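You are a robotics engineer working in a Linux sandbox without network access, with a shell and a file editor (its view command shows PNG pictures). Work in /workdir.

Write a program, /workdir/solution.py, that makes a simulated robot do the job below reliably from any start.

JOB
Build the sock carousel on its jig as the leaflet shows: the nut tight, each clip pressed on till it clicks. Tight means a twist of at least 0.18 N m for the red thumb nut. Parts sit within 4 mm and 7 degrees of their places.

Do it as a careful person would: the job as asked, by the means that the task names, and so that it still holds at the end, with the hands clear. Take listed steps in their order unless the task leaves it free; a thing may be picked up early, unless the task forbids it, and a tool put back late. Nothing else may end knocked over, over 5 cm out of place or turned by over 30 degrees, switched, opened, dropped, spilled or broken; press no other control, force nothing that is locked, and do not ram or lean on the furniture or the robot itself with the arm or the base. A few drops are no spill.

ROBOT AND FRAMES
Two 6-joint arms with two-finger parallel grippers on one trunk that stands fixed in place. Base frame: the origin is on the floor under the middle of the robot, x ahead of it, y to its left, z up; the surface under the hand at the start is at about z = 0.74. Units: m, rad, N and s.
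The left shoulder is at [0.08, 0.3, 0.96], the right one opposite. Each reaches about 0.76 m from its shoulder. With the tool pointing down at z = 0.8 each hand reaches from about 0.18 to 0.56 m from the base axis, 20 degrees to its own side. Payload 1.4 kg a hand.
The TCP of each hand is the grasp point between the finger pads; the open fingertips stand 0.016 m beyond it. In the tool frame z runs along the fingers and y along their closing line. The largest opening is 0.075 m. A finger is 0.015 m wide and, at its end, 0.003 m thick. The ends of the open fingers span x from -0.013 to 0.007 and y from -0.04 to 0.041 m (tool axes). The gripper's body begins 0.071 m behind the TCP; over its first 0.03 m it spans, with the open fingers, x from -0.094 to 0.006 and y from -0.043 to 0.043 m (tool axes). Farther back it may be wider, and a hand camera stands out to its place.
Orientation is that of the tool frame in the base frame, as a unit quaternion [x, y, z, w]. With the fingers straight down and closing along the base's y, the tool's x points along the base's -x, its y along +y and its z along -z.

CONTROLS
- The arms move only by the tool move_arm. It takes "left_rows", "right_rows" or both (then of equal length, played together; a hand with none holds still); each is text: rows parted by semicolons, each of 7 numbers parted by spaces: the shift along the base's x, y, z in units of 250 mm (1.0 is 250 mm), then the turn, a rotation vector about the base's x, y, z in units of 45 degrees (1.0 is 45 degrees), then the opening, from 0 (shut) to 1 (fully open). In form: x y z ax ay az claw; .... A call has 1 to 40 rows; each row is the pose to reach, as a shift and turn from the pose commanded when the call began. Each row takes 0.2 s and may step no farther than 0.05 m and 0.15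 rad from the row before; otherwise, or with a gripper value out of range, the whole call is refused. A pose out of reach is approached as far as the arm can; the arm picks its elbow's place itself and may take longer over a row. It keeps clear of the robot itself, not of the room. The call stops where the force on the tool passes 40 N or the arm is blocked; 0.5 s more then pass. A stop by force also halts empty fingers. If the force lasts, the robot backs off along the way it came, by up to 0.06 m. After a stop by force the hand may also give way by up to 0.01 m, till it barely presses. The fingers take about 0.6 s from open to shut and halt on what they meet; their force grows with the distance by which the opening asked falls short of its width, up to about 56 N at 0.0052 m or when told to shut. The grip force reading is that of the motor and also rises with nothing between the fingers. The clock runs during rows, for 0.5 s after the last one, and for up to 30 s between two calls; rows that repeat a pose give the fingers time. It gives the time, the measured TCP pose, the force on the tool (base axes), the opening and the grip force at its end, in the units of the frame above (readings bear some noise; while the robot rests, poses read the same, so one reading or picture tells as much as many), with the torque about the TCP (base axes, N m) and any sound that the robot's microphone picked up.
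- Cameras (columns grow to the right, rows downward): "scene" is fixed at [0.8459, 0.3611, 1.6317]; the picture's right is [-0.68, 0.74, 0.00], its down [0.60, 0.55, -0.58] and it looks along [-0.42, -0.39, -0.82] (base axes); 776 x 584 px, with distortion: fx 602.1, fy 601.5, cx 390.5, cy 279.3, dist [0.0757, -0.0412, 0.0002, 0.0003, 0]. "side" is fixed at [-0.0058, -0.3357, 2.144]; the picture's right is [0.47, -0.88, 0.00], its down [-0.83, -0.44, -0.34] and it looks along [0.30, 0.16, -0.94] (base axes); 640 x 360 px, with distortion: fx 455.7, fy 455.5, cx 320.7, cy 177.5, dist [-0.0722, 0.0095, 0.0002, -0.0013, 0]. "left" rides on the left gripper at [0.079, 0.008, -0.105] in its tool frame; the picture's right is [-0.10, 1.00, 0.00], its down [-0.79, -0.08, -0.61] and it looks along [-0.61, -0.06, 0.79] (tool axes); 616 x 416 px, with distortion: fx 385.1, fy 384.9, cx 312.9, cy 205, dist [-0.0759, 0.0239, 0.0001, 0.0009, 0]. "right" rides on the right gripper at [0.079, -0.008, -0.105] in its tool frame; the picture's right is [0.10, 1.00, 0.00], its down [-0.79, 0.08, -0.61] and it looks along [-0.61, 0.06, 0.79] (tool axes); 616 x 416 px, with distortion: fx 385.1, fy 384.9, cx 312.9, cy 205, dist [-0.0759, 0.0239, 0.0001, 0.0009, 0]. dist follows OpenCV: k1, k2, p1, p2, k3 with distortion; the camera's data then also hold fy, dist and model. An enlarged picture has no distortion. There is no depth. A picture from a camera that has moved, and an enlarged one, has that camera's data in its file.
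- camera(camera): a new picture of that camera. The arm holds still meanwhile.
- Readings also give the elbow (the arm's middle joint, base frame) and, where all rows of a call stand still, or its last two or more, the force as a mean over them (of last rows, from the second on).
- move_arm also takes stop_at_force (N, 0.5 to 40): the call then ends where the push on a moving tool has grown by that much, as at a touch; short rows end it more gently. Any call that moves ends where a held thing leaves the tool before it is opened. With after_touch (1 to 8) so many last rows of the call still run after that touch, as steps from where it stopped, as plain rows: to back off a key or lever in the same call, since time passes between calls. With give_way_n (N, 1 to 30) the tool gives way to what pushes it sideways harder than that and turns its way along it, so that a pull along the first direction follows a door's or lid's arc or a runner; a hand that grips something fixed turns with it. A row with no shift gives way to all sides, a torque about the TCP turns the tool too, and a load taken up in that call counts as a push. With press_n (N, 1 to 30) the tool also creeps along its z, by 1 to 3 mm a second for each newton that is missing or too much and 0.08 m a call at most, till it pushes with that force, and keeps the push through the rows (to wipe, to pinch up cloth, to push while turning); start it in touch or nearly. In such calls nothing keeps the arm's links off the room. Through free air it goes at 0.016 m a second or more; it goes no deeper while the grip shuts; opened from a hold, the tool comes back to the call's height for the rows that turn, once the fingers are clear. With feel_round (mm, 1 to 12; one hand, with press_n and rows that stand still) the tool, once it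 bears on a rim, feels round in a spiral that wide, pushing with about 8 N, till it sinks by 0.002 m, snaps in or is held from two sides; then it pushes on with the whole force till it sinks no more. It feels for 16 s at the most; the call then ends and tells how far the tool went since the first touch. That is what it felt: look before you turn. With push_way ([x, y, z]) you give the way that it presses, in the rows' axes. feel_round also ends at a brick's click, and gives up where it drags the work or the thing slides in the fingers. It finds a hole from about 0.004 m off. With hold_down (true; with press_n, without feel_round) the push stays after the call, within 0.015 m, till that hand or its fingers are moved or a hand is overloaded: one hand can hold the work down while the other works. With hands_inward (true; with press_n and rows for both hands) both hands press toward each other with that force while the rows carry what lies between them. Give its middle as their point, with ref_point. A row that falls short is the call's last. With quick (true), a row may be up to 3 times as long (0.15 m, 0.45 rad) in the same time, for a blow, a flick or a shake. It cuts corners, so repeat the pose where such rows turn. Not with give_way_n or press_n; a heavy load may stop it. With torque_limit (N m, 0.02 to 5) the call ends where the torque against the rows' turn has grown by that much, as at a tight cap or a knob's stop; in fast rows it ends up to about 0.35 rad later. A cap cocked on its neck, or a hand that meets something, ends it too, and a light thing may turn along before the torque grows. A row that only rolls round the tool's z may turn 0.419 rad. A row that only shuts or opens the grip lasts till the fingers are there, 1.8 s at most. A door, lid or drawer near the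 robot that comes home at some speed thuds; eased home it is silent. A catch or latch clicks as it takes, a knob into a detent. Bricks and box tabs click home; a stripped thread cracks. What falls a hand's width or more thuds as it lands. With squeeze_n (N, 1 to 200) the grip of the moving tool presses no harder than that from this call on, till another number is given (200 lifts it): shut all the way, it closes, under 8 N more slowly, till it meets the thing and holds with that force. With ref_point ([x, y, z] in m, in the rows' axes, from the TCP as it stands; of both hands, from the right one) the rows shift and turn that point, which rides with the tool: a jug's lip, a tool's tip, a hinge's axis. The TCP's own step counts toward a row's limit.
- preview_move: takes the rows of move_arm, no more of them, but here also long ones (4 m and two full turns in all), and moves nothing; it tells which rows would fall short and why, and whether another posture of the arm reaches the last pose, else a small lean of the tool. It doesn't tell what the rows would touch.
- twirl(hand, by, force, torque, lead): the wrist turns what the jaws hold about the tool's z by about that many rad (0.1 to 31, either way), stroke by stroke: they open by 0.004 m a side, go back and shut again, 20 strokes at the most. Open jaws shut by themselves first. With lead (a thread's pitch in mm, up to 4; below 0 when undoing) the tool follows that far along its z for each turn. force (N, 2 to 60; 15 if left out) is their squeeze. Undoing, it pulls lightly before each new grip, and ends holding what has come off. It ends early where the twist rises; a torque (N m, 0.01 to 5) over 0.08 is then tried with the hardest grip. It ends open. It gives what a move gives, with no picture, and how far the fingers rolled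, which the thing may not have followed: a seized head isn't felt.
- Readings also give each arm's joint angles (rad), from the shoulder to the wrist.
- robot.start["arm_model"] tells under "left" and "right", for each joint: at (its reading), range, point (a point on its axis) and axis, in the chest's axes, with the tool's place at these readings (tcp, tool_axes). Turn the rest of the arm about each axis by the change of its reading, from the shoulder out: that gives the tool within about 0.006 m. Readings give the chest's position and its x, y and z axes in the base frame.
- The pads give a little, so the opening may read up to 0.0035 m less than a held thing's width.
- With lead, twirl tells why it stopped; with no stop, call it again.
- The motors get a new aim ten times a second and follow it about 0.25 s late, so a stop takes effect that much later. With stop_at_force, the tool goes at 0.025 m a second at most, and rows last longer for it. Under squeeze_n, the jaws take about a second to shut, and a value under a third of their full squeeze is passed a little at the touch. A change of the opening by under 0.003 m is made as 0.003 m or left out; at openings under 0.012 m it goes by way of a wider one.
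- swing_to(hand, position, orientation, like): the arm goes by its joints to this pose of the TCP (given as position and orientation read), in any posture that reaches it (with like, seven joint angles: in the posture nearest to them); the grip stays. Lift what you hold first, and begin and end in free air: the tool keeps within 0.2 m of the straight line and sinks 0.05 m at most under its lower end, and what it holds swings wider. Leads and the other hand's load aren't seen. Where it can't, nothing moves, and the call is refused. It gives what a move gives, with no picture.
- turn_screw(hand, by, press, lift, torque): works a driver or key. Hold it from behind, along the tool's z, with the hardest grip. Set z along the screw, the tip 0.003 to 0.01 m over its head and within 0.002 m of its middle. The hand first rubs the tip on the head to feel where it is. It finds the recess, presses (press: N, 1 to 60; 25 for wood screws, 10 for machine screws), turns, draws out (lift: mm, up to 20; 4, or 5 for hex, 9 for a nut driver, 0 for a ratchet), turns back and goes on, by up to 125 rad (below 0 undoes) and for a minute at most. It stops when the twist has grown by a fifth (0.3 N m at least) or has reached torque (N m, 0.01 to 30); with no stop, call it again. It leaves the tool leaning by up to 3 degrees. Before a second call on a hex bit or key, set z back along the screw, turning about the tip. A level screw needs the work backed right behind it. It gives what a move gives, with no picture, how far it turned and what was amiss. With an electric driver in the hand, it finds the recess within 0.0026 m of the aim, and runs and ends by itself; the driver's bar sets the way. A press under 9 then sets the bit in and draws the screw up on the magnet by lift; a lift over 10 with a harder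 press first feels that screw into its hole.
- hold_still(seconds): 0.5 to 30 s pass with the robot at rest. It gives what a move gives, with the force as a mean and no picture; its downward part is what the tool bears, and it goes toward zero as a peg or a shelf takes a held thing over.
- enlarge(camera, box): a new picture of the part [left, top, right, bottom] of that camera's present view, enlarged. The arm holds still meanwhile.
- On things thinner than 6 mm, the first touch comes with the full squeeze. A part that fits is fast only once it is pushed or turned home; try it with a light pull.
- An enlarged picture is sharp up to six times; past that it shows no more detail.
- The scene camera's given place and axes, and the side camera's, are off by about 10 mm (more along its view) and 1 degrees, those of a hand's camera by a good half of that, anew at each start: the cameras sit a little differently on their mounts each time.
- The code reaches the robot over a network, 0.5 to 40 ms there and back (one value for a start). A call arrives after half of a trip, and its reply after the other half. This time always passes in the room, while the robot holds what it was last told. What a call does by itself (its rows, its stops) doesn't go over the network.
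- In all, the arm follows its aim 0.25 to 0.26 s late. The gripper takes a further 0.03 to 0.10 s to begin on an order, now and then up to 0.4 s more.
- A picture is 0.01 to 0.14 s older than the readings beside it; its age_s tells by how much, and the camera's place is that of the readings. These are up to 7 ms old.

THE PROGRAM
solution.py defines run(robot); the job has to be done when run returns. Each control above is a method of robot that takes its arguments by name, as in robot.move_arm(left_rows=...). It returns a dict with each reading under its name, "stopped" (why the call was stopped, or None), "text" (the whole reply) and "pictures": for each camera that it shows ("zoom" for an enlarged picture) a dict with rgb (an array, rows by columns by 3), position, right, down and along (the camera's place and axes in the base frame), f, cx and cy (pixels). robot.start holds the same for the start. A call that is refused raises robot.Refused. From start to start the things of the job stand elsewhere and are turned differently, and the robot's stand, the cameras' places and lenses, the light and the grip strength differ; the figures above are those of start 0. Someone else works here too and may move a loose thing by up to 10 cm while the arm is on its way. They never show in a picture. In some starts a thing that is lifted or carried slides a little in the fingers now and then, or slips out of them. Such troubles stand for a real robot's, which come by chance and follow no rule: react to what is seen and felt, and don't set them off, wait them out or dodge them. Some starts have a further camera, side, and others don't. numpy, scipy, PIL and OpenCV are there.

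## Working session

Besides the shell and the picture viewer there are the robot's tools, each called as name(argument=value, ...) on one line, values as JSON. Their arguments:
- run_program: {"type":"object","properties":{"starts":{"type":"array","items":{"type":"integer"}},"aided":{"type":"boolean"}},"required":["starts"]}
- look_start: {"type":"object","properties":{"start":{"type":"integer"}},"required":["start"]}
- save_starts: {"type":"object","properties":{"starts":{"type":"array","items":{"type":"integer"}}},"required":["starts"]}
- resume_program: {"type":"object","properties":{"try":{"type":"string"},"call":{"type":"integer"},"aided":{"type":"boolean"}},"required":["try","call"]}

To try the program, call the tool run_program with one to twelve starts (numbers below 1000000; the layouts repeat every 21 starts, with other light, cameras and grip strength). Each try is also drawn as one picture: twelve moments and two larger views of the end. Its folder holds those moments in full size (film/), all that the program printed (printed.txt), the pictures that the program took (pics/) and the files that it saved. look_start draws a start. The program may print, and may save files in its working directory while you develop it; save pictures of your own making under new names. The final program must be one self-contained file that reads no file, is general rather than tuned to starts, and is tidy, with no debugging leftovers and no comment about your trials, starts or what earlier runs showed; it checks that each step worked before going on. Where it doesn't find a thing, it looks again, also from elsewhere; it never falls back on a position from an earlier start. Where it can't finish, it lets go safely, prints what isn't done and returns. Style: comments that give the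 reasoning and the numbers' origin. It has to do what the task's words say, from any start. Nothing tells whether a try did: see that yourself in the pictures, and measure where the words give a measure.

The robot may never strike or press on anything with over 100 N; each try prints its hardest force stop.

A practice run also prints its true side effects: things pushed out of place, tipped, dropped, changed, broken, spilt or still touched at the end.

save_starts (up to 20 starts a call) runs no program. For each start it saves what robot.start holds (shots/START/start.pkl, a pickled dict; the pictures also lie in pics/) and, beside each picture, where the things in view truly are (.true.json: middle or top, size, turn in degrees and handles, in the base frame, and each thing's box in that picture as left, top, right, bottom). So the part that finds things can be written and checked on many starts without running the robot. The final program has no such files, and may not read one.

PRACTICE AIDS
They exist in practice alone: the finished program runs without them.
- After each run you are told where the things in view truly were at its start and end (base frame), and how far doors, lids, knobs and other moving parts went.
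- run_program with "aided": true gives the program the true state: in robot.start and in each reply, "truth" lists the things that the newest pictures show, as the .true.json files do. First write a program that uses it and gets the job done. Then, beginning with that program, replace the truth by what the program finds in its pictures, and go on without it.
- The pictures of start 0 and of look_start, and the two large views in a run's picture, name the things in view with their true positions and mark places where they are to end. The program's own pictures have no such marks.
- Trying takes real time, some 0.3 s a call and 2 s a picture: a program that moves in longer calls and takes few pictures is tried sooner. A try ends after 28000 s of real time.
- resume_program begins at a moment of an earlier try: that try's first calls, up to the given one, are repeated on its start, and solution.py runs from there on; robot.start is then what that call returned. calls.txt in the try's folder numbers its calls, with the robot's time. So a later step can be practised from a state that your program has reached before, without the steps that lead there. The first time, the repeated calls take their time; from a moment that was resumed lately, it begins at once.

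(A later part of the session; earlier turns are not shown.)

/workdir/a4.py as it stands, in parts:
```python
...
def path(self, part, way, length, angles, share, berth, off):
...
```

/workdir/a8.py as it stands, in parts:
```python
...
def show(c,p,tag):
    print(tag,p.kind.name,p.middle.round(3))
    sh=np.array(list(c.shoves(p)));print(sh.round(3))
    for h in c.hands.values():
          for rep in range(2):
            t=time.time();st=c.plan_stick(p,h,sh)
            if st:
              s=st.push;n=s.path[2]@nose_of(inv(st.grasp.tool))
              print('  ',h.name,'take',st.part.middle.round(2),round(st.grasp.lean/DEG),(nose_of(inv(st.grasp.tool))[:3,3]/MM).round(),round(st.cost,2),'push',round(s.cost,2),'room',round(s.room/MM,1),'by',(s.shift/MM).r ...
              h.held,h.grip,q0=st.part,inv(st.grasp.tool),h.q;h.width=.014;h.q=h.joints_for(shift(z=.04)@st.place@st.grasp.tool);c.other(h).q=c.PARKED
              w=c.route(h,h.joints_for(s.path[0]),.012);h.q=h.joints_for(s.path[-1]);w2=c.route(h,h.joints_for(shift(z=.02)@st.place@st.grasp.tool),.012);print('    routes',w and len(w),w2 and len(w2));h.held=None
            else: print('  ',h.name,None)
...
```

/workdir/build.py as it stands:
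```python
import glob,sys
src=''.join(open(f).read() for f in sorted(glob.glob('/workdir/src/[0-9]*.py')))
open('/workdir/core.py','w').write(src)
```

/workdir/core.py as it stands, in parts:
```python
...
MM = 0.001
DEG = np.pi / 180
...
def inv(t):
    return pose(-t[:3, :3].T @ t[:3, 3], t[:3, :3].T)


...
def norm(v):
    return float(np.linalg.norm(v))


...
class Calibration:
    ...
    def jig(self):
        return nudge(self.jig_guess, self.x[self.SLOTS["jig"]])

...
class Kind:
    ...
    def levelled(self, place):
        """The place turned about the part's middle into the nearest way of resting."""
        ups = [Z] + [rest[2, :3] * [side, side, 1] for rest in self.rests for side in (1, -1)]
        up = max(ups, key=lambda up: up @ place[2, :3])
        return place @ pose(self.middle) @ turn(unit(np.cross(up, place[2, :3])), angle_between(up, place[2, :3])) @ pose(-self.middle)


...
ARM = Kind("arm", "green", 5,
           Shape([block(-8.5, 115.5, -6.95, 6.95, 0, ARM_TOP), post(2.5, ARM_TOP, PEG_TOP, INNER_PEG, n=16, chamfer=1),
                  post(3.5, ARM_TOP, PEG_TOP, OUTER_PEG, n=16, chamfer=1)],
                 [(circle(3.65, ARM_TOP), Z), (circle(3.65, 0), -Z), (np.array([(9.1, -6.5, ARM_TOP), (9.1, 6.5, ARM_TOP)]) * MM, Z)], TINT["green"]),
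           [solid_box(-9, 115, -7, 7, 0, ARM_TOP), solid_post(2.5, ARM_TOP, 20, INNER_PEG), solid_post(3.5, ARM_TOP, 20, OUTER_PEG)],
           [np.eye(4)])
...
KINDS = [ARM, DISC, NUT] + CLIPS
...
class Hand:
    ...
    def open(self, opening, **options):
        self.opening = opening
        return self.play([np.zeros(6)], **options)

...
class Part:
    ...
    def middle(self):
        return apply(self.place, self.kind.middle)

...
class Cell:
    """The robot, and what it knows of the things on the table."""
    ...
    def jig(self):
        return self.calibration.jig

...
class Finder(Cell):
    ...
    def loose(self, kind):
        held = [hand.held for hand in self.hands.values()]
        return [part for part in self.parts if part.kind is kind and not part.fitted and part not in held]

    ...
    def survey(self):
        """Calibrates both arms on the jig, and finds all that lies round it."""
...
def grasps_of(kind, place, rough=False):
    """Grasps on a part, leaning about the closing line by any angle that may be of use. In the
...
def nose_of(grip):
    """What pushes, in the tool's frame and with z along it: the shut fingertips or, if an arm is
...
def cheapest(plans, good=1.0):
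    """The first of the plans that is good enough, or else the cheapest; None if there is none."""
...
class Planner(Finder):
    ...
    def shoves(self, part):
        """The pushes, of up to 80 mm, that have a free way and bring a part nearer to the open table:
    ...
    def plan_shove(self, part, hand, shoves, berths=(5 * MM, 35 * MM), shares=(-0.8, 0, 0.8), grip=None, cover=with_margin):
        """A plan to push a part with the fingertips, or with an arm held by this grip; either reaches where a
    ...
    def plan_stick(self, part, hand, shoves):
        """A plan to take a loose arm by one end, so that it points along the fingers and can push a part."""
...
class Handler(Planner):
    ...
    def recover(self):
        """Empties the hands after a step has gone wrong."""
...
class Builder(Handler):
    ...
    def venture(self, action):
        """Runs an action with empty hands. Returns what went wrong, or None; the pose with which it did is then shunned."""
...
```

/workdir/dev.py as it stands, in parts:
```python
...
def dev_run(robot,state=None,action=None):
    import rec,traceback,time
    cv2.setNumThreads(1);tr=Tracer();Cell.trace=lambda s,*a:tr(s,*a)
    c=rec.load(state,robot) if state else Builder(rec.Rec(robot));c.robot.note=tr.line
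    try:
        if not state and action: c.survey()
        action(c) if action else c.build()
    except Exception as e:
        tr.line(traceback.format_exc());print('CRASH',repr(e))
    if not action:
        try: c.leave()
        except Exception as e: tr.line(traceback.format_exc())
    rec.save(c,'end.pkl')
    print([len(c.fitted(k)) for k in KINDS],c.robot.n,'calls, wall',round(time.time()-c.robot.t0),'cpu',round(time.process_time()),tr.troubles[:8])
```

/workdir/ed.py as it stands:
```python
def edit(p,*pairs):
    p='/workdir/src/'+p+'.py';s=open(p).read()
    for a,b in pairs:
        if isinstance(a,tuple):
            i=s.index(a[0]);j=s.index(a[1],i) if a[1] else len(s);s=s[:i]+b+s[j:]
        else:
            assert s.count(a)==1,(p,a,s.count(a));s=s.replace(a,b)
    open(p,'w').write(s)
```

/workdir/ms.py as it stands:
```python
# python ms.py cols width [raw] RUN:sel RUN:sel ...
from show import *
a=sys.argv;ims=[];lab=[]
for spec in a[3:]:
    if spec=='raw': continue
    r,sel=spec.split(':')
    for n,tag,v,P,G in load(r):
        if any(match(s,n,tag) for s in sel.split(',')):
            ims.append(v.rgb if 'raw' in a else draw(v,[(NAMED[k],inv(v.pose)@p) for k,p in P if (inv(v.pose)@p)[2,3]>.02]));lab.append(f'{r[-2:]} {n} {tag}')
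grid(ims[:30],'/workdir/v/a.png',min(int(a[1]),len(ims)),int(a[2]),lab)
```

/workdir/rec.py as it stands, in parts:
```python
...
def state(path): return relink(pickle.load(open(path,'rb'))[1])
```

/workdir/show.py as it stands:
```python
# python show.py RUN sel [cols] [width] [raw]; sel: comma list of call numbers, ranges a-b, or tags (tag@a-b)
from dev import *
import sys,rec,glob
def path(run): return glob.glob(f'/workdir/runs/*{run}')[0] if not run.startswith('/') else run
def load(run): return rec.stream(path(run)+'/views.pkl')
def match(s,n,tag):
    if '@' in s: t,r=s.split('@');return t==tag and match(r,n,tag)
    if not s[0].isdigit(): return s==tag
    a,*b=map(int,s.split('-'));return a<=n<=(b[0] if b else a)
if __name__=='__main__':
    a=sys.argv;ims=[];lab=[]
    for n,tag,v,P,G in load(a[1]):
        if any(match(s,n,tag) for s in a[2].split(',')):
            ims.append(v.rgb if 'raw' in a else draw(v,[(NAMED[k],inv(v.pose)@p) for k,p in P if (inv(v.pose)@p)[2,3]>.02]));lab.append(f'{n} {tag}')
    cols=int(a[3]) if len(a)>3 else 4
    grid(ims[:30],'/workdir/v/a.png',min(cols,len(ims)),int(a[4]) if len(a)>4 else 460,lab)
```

View /workdir/start0/pics/000_side.png

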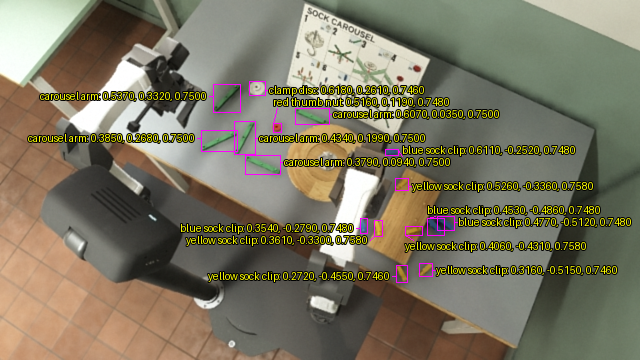

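```bash
cd /workdir && cat > a16.py <<'EOF'
from dev import *
import rec,sys,time
Cell.trace=lambda *a:None
f,spot='runs/033_start63/state111.pkl',(.605,-.125)
c=rec.state(f)
c.parts=[q for q in c.parts if not q.fitted]
p=min([q for q in c.parts if not q.fitted],key=lambda q:norm(q.middle[:2]-spot))
sh=np.array(list(c.shoves(p)))
arm=c.loose(ARM)[0]
gs=[g for g in grasps_of(ARM, arm.place, True) if not g.swivel and not g.tilt and nose_of(inv(g.tool))[2, 3] > 55 * MM]
h=c.hands[sys.argv[1]]
seen=set()
for g in gs:
    n=(nose_of(inv(g.tool))[:3,3]/MM).round()
    if g.lean>0 or round(g.lean/DEG) not in (-30,-42,-48) or abs(n[1])>1: continue
    s=c.plan_shove(p,h,sh,grip=inv(g.tool))
    print(h.name,round(g.lean/DEG),n,s and (round(s.cost,2),round(s.room/MM,1),(s.shift/MM).round(),s.path[2][:3,3].round(3),s.path[2][:3,2].round(2)),flush=True)
EOF
(OMP_NUM_THREADS=1 python a16.py left > o1.txt &  OMP_NUM_THREADS=1 python a16.py right > o2.txt; wait); cat o1.txt o2.txt
```

```text
left -48 [-74.   0.  98.] (np.float64(-0.92), np.float64(3.0), array([  8., -47.,   0.]), array([0.608, 0.032, 0.82 ]), array([ 0.4 , -0.49, -0.77]))
left -42 [-83.   0.  90.] (np.float64(-1.0), np.float64(3.0), array([-10., -57.,   0.]), array([0.618, 0.013, 0.838]), array([ 0.56, -0.27, -0.79]))
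left -30 [-98.   0.  71.] (np.float64(-0.3), np.float64(3.0), array([  5., -27.,   0.]), array([0.602, 0.001, 0.841]), array([ 0.67, -0.09, -0.73]))
left -48 [-59.   0.  82.] (np.float64(0.38), np.float64(3.0), array([  3., -18.,   0.]), array([0.619, 0.011, 0.805]), array([ 0.28, -0.56, -0.78]))
left -42 [-66.   0.  75.] (np.float64(1.74), np.float64(1.7), array([  4., -20.,   0.]), array([ 0.625, -0.008,  0.807]), array([ 0.33, -0.49, -0.81]))
left -30 [-79.   0.  60.] None
left -48 [-49.   0.  71.] None
left -42 [-55.   0.  65.] None
left -48 [-47.   0.  68.] None
left -42 [-52.   0.  63.] None
left -48 [-59.   0.  82.] (np.float64(0.15), np.float64(3.0), array([  3., -19.,   0.]), array([ 0.621, -0.001,  0.807]), array([ 0.28, -0.57, -0.77]))
left -42 [-66.   0.  75.] (np.float64(2.46), np.float64(2.0), array([  4., -24.,   0.]), array([0.626, 0.011, 0.804]), array([ 0.33, -0.52, -0.79]))
left -30 [-79.   0.  60.] None
left -48 [-76.   0. 101.] (np.float64(-1.28), np.float64(3.0), array([ -9., -51.,   0.]), array([0.618, 0.03 , 0.835]), array([ 0.48, -0.39, -0.79]))
left -42 [-85.   0.  92.] (np.float64(-1.44), np.float64(3.0), array([ -9., -51.,   0.]), array([0.621, 0.013, 0.831]), array([ 0.51, -0.37, -0.78]))
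left -30 [-100.    0.   72.] (np.float64(-0.73), np.float64(3.0), array([ -8., -45.,   0.]), array([0.636, 0.024, 0.827]), array([ 0.56, -0.28, -0.78]))
left -48 [-31.   0.  68.] None
left -42 [-37.  -0.  64.] None
left -48 [-28.   0.  65.] None
left -42 [-34.   0.  61.] None
right -48 [-74.   0.  98.] (np.float64(-0.34), np.float64(3.0), array([-11., -60.,   0.]), array([ 0.613, -0.153,  0.842]), array([ 0.32,  0.16, -0.93]))
right -42 [-83.   0.  90.] (np.float64(-0.35), np.float64(3.0), array([-11., -64.,   0.]), array([ 0.61 , -0.103,  0.865]), array([ 0.47, -0.26, -0.84]))
right -30 [-98.   0.  71.] (np.float64(-0.83), np.float64(3.0), array([-11., -61.,   0.]), array([ 0.611, -0.104,  0.865]), array([ 0.55, -0.44, -0.71]))
right -48 [-59.   0.  82.] (np.float64(-0.75), np.float64(2.9), array([-10., -57.,   0.]), array([ 0.606, -0.111,  0.844]), array([ 0.41, -0.17, -0.9 ]))
right -42 [-66.   0.  75.] (np.float64(-0.97), np.float64(3.0), array([-11., -65.,   0.]), array([ 0.605, -0.116,  0.84 ]), array([ 0.44, -0.19, -0.88]))
right -30 [-79.   0.  60.] (np.float64(-0.06), np.float64(3.0), array([ -9., -51.,   0.]), array([ 0.625, -0.114,  0.833]), array([ 0.44, -0.17, -0.88]))
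right -48 [-49.   0.  71.] (np.float64(1.53), np.float64(3.0), array([ -7., -37.,   0.]), array([ 0.627, -0.124,  0.82 ]), array([ 0.26,  0.17, -0.95]))
right -42 [-55.   0.  65.] (np.float64(-0.09), np.float64(2.9), array([-11., -64.,   0.]), array([ 0.627, -0.118,  0.823]), array([ 0.3 , -0.  , -0.95]))
right -48 [-47.   0.  68.] (np.float64(3.13), np.float64(1.3), array([-11., -63.,   0.]), array([ 0.627, -0.104,  0.82 ]), array([ 0.27,  0.09, -0.96]))
right -42 [-52.   0.  63.] (np.float64(2.86), np.float64(0.4), array([-11., -62.,   0.]), array([ 0.628, -0.12 ,  0.809]), array([ 0.25,  0.2 , -0.95]))
right -48 [-59.   0.  82.] (np.float64(-0.27), np.float64(3.0), array([-10., -59.,   0.]), array([ 0.606, -0.108,  0.839]), array([ 0.41, -0.08, -0.91]))
right -42 [-66.   0.  75.] (np.float64(-0.26), np.float64(3.0), array([-12., -65.,   0.]), array([ 0.622, -0.14 ,  0.82 ]), array([ 0.28,  0.17, -0.94]))
right -30 [-79.   0.  60.] (np.float64(-0.9), np.float64(3.0), array([-12., -68.,   0.]), array([ 0.619, -0.111,  0.841]), array([ 0.48, -0.33, -0.81]))
right -48 [-76.   0. 101.] (np.float64(1.97), np.float64(0.2), array([-11., -65.,   0.]), array([ 0.609, -0.09 ,  0.871]), array([ 0.1 ,  0.68, -0.73]))
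right -42 [-85.   0.  92.] (np.float64(0.35), np.float64(3.0), array([-12., -69.,   0.]), array([ 0.612, -0.104,  0.868]), array([ 0.46, -0.27, -0.85]))
right -30 [-100.    0.   72.] (np.float64(-0.48), np.float64(3.0), array([-12., -67.,   0.]), array([ 0.608, -0.156,  0.836]), array([ 0.5 , -0.04, -0.86]))
right -48 [-31.   0.  68.] None
right -42 [-37.  -0.  64.] None
right -48 [-28.   0.  65.] None
right -42 [-34.   0.  61.] None
```

```bash
cd /workdir && cat > /tmp/e.py <<'EOF'
from ed import edit
edit('80_plan',(('    def plan_stick(self, part, hand, shoves):',None),'''    def plan_stick(self, part, hand, shoves, reach):
        """A plan to take a loose arm by one end, so that it reaches that far beyond the fingers and can push a part."""
        plans = []
        for arm in (arm for arm in self.loose(ARM) if arm is not part):
            grasps = [g for g in grasps_of(ARM, arm.place, True) if not g.swivel and not g.tilt and nose_of(inv(g.tool))[2, 3] > reach]
            plans.append(self.plan(arm, arm.place, [ARM.levelled(arm.place)], grasps=grasps, hands=[hand]))
        plan = cheapest(plans, 0)
        push = plan and self.plan_shove(part, hand, shoves, grip=inv(plan.grasp.tool))
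        if push:
            plan.cost = push.cost + plan.cost / 3
            plan.push = push
            return plan
        return None
'''))
edit('85_handle',('stick = cheapest((self.plan_stick(part, hand, shoves) for hand in self.hands.values()), -1.0)',
 'stick = cheapest((self.plan_stick(part, hand, shoves, reach) for reach in (85 * MM, 65 * MM) for hand in self.hands.values()), -0.5)'))
EOF
PYTHONPATH=. python /tmp/e.py && python build.py && sed -i 's/for rep in range(2):/for rep in (.085,.065):/; s/c.plan_stick(p,h,sh)/c.plan_stick(p,h,sh,rep)/' a8.py && (OMP_NUM_THREADS=1 python a8.py 0 > o1.txt & OMP_NUM_THREADS=1 python a8.py 1 > o2.txt; wait; OMP_NUM_THREADS=1 python a8.py 2 >> o1.txt & OMP_NUM_THREADS=1 python a8.py 3 >> o2.txt; wait); cat o1.txt o2.txt | grep -v '^ \[\|^\[\['
```

```text
runs/033_start63/state111.pkl blue clip [ 0.604 -0.122  0.747]
   left take [0.38 0.1  0.75] -42 [-83.   0.  90.] -0.66 push -1.02 room 3.0 by [  9. -52.   0.] at [596. -72. 750.] [-0.13 -0.76 -0.64] tool [ 0.54 -0.32 -0.78] 6
    routes 3 3
   left None
   right None
   right None
runs/033_start60/state116.pkl yellow clip [ 0.178 -0.398  0.748]
   left take [0.47 0.26 0.75] -42 [-85.   0.  92.] 1.47 push 1.07 room 1.4 by [  6. -36.   0.] at [ 172. -361.  753.] [-0.83 -0.37 -0.41] tool [-0.15 -0.69 -0.71] 7
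    routes 3 2
   left take [0.23 0.42 0.75] 36 [74. -0. 68.] -1.18 push -1.31 room 3.2 by [ 10. -55.   0.] at [ 172. -363.  751.] [-0.48 -0.38 -0.79] tool [-0.06 -0.97 -0.24] 8
    routes 4 4
   right take [0.29 0.17 0.75] -42 [-85.   0.  92.] -1.84 push -2.21 room 2.9 by [ 14. -79.   0.] at [ 170. -351.  751.] [-0.38 -0.63 -0.67] tool [-0.3   0.13 -0.95] 8
    routes 3 3
   right take [0.29 0.17 0.75] -36 [-73.   0.  68.] -1.93 push -2.18 room 3.2 by [ 14. -78.   0.] at [ 172. -365.  752.] [-0.28 -0.73 -0.63] tool [-0.57  0.11 -0.82] 8
    routes 3 3
runs/033_start60/state116.pkl blue clip [ 0.182 -0.131  0.748]
   left take [0.47 0.26 0.75] -42 [-85.   0.  92.] -1.42 push -1.82 room 3.1 by [ 13. -76.   0.] at [ 180. -104.  746.] [-0.06 -0.01 -1.  ] tool [-0.6  -0.49 -0.63] 5
    routes 4 4
   left take [0.23 0.42 0.75] 36 [74. -0. 68.] -1.31 push -1.44 room 3.2 by [ 31. -53.   0.] at [ 166. -103.  749.] [-0.45  0.07 -0.89] tool [-0.21 -0.76 -0.62] 6
    routes 5 3
   right take [0.29 0.17 0.75] -42 [-85.   0.  92.] -1.56 push -1.93 room 3.2 by [ 36. -62.   0.] at [163. -91. 748.] [-0.32 -0.14 -0.94] tool [-0.4   0.63 -0.67] 7
    routes 5 4
   right take [0.29 0.17 0.75] -36 [-73.   0.  68.] -1.72 push -1.96 room 3.0 by [ 13. -76.   0.] at [ 177. -103.  748.] [-0.14 -0.22 -0.96] tool [-0.33  0.63 -0.71] 7
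    routes 4 4
runs/036_start42/end.pkl blue clip [ 0.586 -0.135  0.747]
   left None
   left None
   right None
   right None
```

```bash
cd /workdir && cat o2.txt | tail -8; python ms.py 2 600 036_start42:pin@107-111 2>&1 | tail -2; ls runs/036_start42 runs/036_start42/film | head -40
```

```text
    routes 4 4
runs/036_start42/end.pkl blue clip [ 0.586 -0.135  0.747]
[[-0.174 -0.985  0.     0.08   0.073]
 [ 0.174 -0.985  0.     0.06   0.042]]
   left None
   left None
   right None
   right None
runs/036_start42:
calls.txt
end.pkl
film
film.png
log.pkl
pics
printed.txt
solution.py
state88.pkl
trace.txt
views.pkl

runs/036_start42/film:
00_0s.png
01_9s.png
02_29s.png
03_44s.png
04_56s.png
05_73s.png
06_84s.png
07_100s.png
08_118s.png
09_135s.png
10_214s.png
11_229s.png
```

View /workdir/v/a.png

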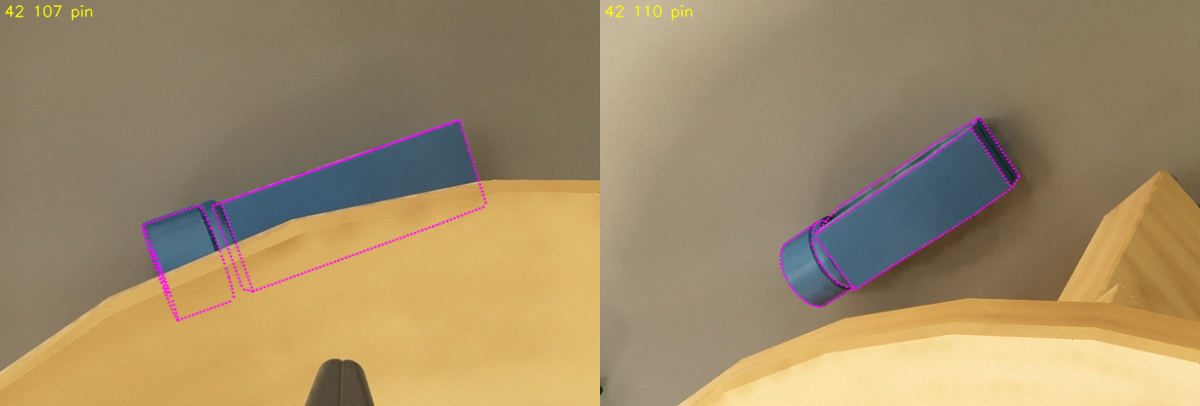

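```bash
cd /workdir && cat > a16.py <<'EOF'
from dev import *
import rec,sys,time
Cell.trace=lambda *a:None
f,spot='runs/036_start42/end.pkl',(.586,-.135)
c=rec.state(f)
p=min([q for q in c.parts if not q.fitted],key=lambda q:norm(q.middle[:2]-spot))
print(c.jig[:3,3],c.leaflet[:3,3],p.place[:3,2],[(q.kind.name,q.middle.round(2)) for q in c.loose(ARM)])
sh=np.array(list(c.shoves(p)))
arm=c.loose(ARM)[0]
gs=[g for g in grasps_of(ARM, arm.place, True) if not g.swivel and not g.tilt and nose_of(inv(g.tool))[2, 3] > 70 * MM and norm(nose_of(inv(g.tool))[:3,3])>.115]
h=c.hands[sys.argv[1]]
for g in gs:
    n=(nose_of(inv(g.tool))[:3,3]/MM).round()
    if round(abs(g.lean/DEG)) not in (30,42,48) or abs(n[1])>1: continue
    s=c.plan_shove(p,h,sh,grip=inv(g.tool))
    print(h.name,round(g.lean/DEG),n,s and (round(s.cost,2),round(s.room/MM,1),(s.shift/MM).round(),s.path[2][:3,3].round(3),s.path[2][:3,2].round(2)),flush=True)
EOF
(OMP_NUM_THREADS=1 python a16.py left > o1.txt &  OMP_NUM_THREADS=1 python a16.py right > o2.txt; wait); cat o1.txt o2.txt
```

```text
[ 0.465 -0.1    0.82 ] [ 0.673 -0.039  0.74 ] [-0.159 -0.987 -0.03 ] [('arm', array([0.38, 0.27, 0.75])), ('arm', array([0.38, 0.09, 0.75])), ('arm', array([0.54, 0.33, 0.75])), ('arm', array([0.43, 0.2 , 0.75])), ('arm', array([0.61, 0.04, 0.75]))]
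left -48 [-74.   0.  98.] None
left -42 [-83.   0.  90.] None
left -30 [-98.   0.  71.] None
left 30 [99. -0. 70.] None
left 42 [84. -0. 90.] None
left 48 [74. -0. 99.] None
left 30 [102.   0.  72.] (np.float64(0.3), np.float64(0.8), array([-11., -65.,   0.]), array([ 0.617, -0.028,  0.856]), array([ 0.68, -0.49, -0.55]))
left 42 [86. -0. 92.] (np.float64(1.21), np.float64(0.8), array([ -6., -33.,   0.]), array([0.627, 0.014, 0.828]), array([ 0.48, -0.72, -0.5 ]))
left 48 [ 76.   0. 101.] (np.float64(1.08), np.float64(0.8), array([ -9., -50.,   0.]), array([0.62 , 0.016, 0.831]), array([ 0.44, -0.72, -0.54]))
left -48 [-76.   0. 101.] None
left -42 [-85.  -0.  92.] None
left -30 [-100.   -0.   72.] None
[ 0.465 -0.1    0.82 ] [ 0.673 -0.039  0.74 ] [-0.159 -0.987 -0.03 ] [('arm', array([0.38, 0.27, 0.75])), ('arm', array([0.38, 0.09, 0.75])), ('arm', array([0.54, 0.33, 0.75])), ('arm', array([0.43, 0.2 , 0.75])), ('arm', array([0.61, 0.04, 0.75]))]
right -48 [-74.   0.  98.] None
right -42 [-83.   0.  90.] None
right -30 [-98.   0.  71.] None
right 30 [99. -0. 70.] (np.float64(0.37), np.float64(2.2), array([-12., -68.,   0.]), array([ 0.646, -0.176,  0.819]), array([ 0.48,  0.61, -0.63]))
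right 42 [84. -0. 90.] None
right 48 [74. -0. 99.] None
right 30 [102.   0.  72.] (np.float64(-0.06), np.float64(1.4), array([-13., -73.,   0.]), array([ 0.624, -0.108,  0.867]), array([ 0.63, -0.07, -0.77]))
right 42 [86. -0. 92.] (np.float64(-0.41), np.float64(2.0), array([-14., -79.,   0.]), array([ 0.624, -0.165,  0.848]), array([ 0.48,  0.4 , -0.78]))
right 48 [ 76.   0. 101.] (np.float64(0.81), np.float64(1.2), array([-14., -78.,   0.]), array([ 0.602, -0.182,  0.828]), array([ 0.55,  0.6 , -0.58]))
right -48 [-76.   0. 101.] None
right -42 [-85.  -0.  92.] None
right -30 [-100.   -0.   72.] None
```

```bash
cd /workdir && cat > /tmp/e.py <<'EOF'
from ed import edit
edit('80_plan',(('    def plan_stick(self, part, hand, shoves, reach):',None),'''    def plan_stick(self, part, hand, shoves, reach, side):
        """A plan to take a loose arm by one end, so that it can push a part. Its other end is to lie that far
        beyond the fingers, on the camera's side (1) or on the other (-1)."""
        plans = []
        for arm in (arm for arm in self.loose(ARM) if arm is not part):
            grasps = [grasp for grasp in grasps_of(ARM, arm.place, True) if not grasp.swivel and not grasp.tilt
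                      and (nose := nose_of(inv(grasp.tool)))[2, 3] > reach and nose[0, 3] * side > 0]
            plans.append(self.plan(arm, arm.place, [ARM.levelled(arm.place)], grasps=grasps, hands=[hand]))
        plan = cheapest(plans, 0)
        push = plan and self.plan_shove(part, hand, shoves, grip=inv(plan.grasp.tool))
        if not push:
            return None
        plan.cost = push.cost + plan.cost / 3
        return plan
'''))
edit('85_handle',('stick = cheapest((self.plan_stick(part, hand, shoves, reach) for reach in (85 * MM, 65 * MM) for hand in self.hands.values()), -0.5)',
 '''stick = cheapest((self.plan_stick(part, hand, shoves, reach, side)
                          for reach in (85 * MM, 65 * MM) for side in (-1, 1) for hand in self.hands.values()), -0.5)'''))
EOF
PYTHONPATH=. python /tmp/e.py && python build.py && cat > a16.py <<'EOF'
from dev import *
import rec,sys,time
Cell.trace=lambda *a:None
f,spot='runs/036_start42/end.pkl',(.586,-.135)
c=rec.state(f)
p=min([q for q in c.parts if not q.fitted],key=lambda q:norm(q.middle[:2]-spot))
sh=np.array(list(c.shoves(p)))
for reach in (.085,.065):
  for side in (-1,1):
    for h in c.hands.values():
      t=time.time();s=c.plan_stick(p,h,sh,reach,side);print(reach,side,h.name,s and (s.cost,s.part.middle,(nose_of(inv(s.grasp.tool))[:3,3]/MM).round()),round(time.time()-t),flush=True)
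EOF
OMP_NUM_THREADS=1 python a16.py
sed -i 's/        if not state and action: c.survey()\n//' dev.py; python - <<'EOF'
s=open('/workdir/dev.py').read()
s=s.replace("        if not state and action: c.survey()\n","")
open('/workdir/dev.py','w').write(s)
EOF
cat > solution.py <<'EOF'
import sys,os
os.environ['OMP_NUM_THREADS']='1'
sys.path.insert(0,'/workdir')
from dev import *
def act(c):
    c.venture(c.prepare)
    c.recover()
    print([len(c.loose(k)) for k in KINDS])
def run(robot):
    dev_run(robot,None,act)
EOF
```

```text
0.085 -1 left None 6
0.085 -1 right None 7
0.085 1 left None 2
0.085 1 right None 2
0.065 -1 left None 6
0.065 -1 right None 6
0.065 1 left None 2
0.065 1 right None 2
```

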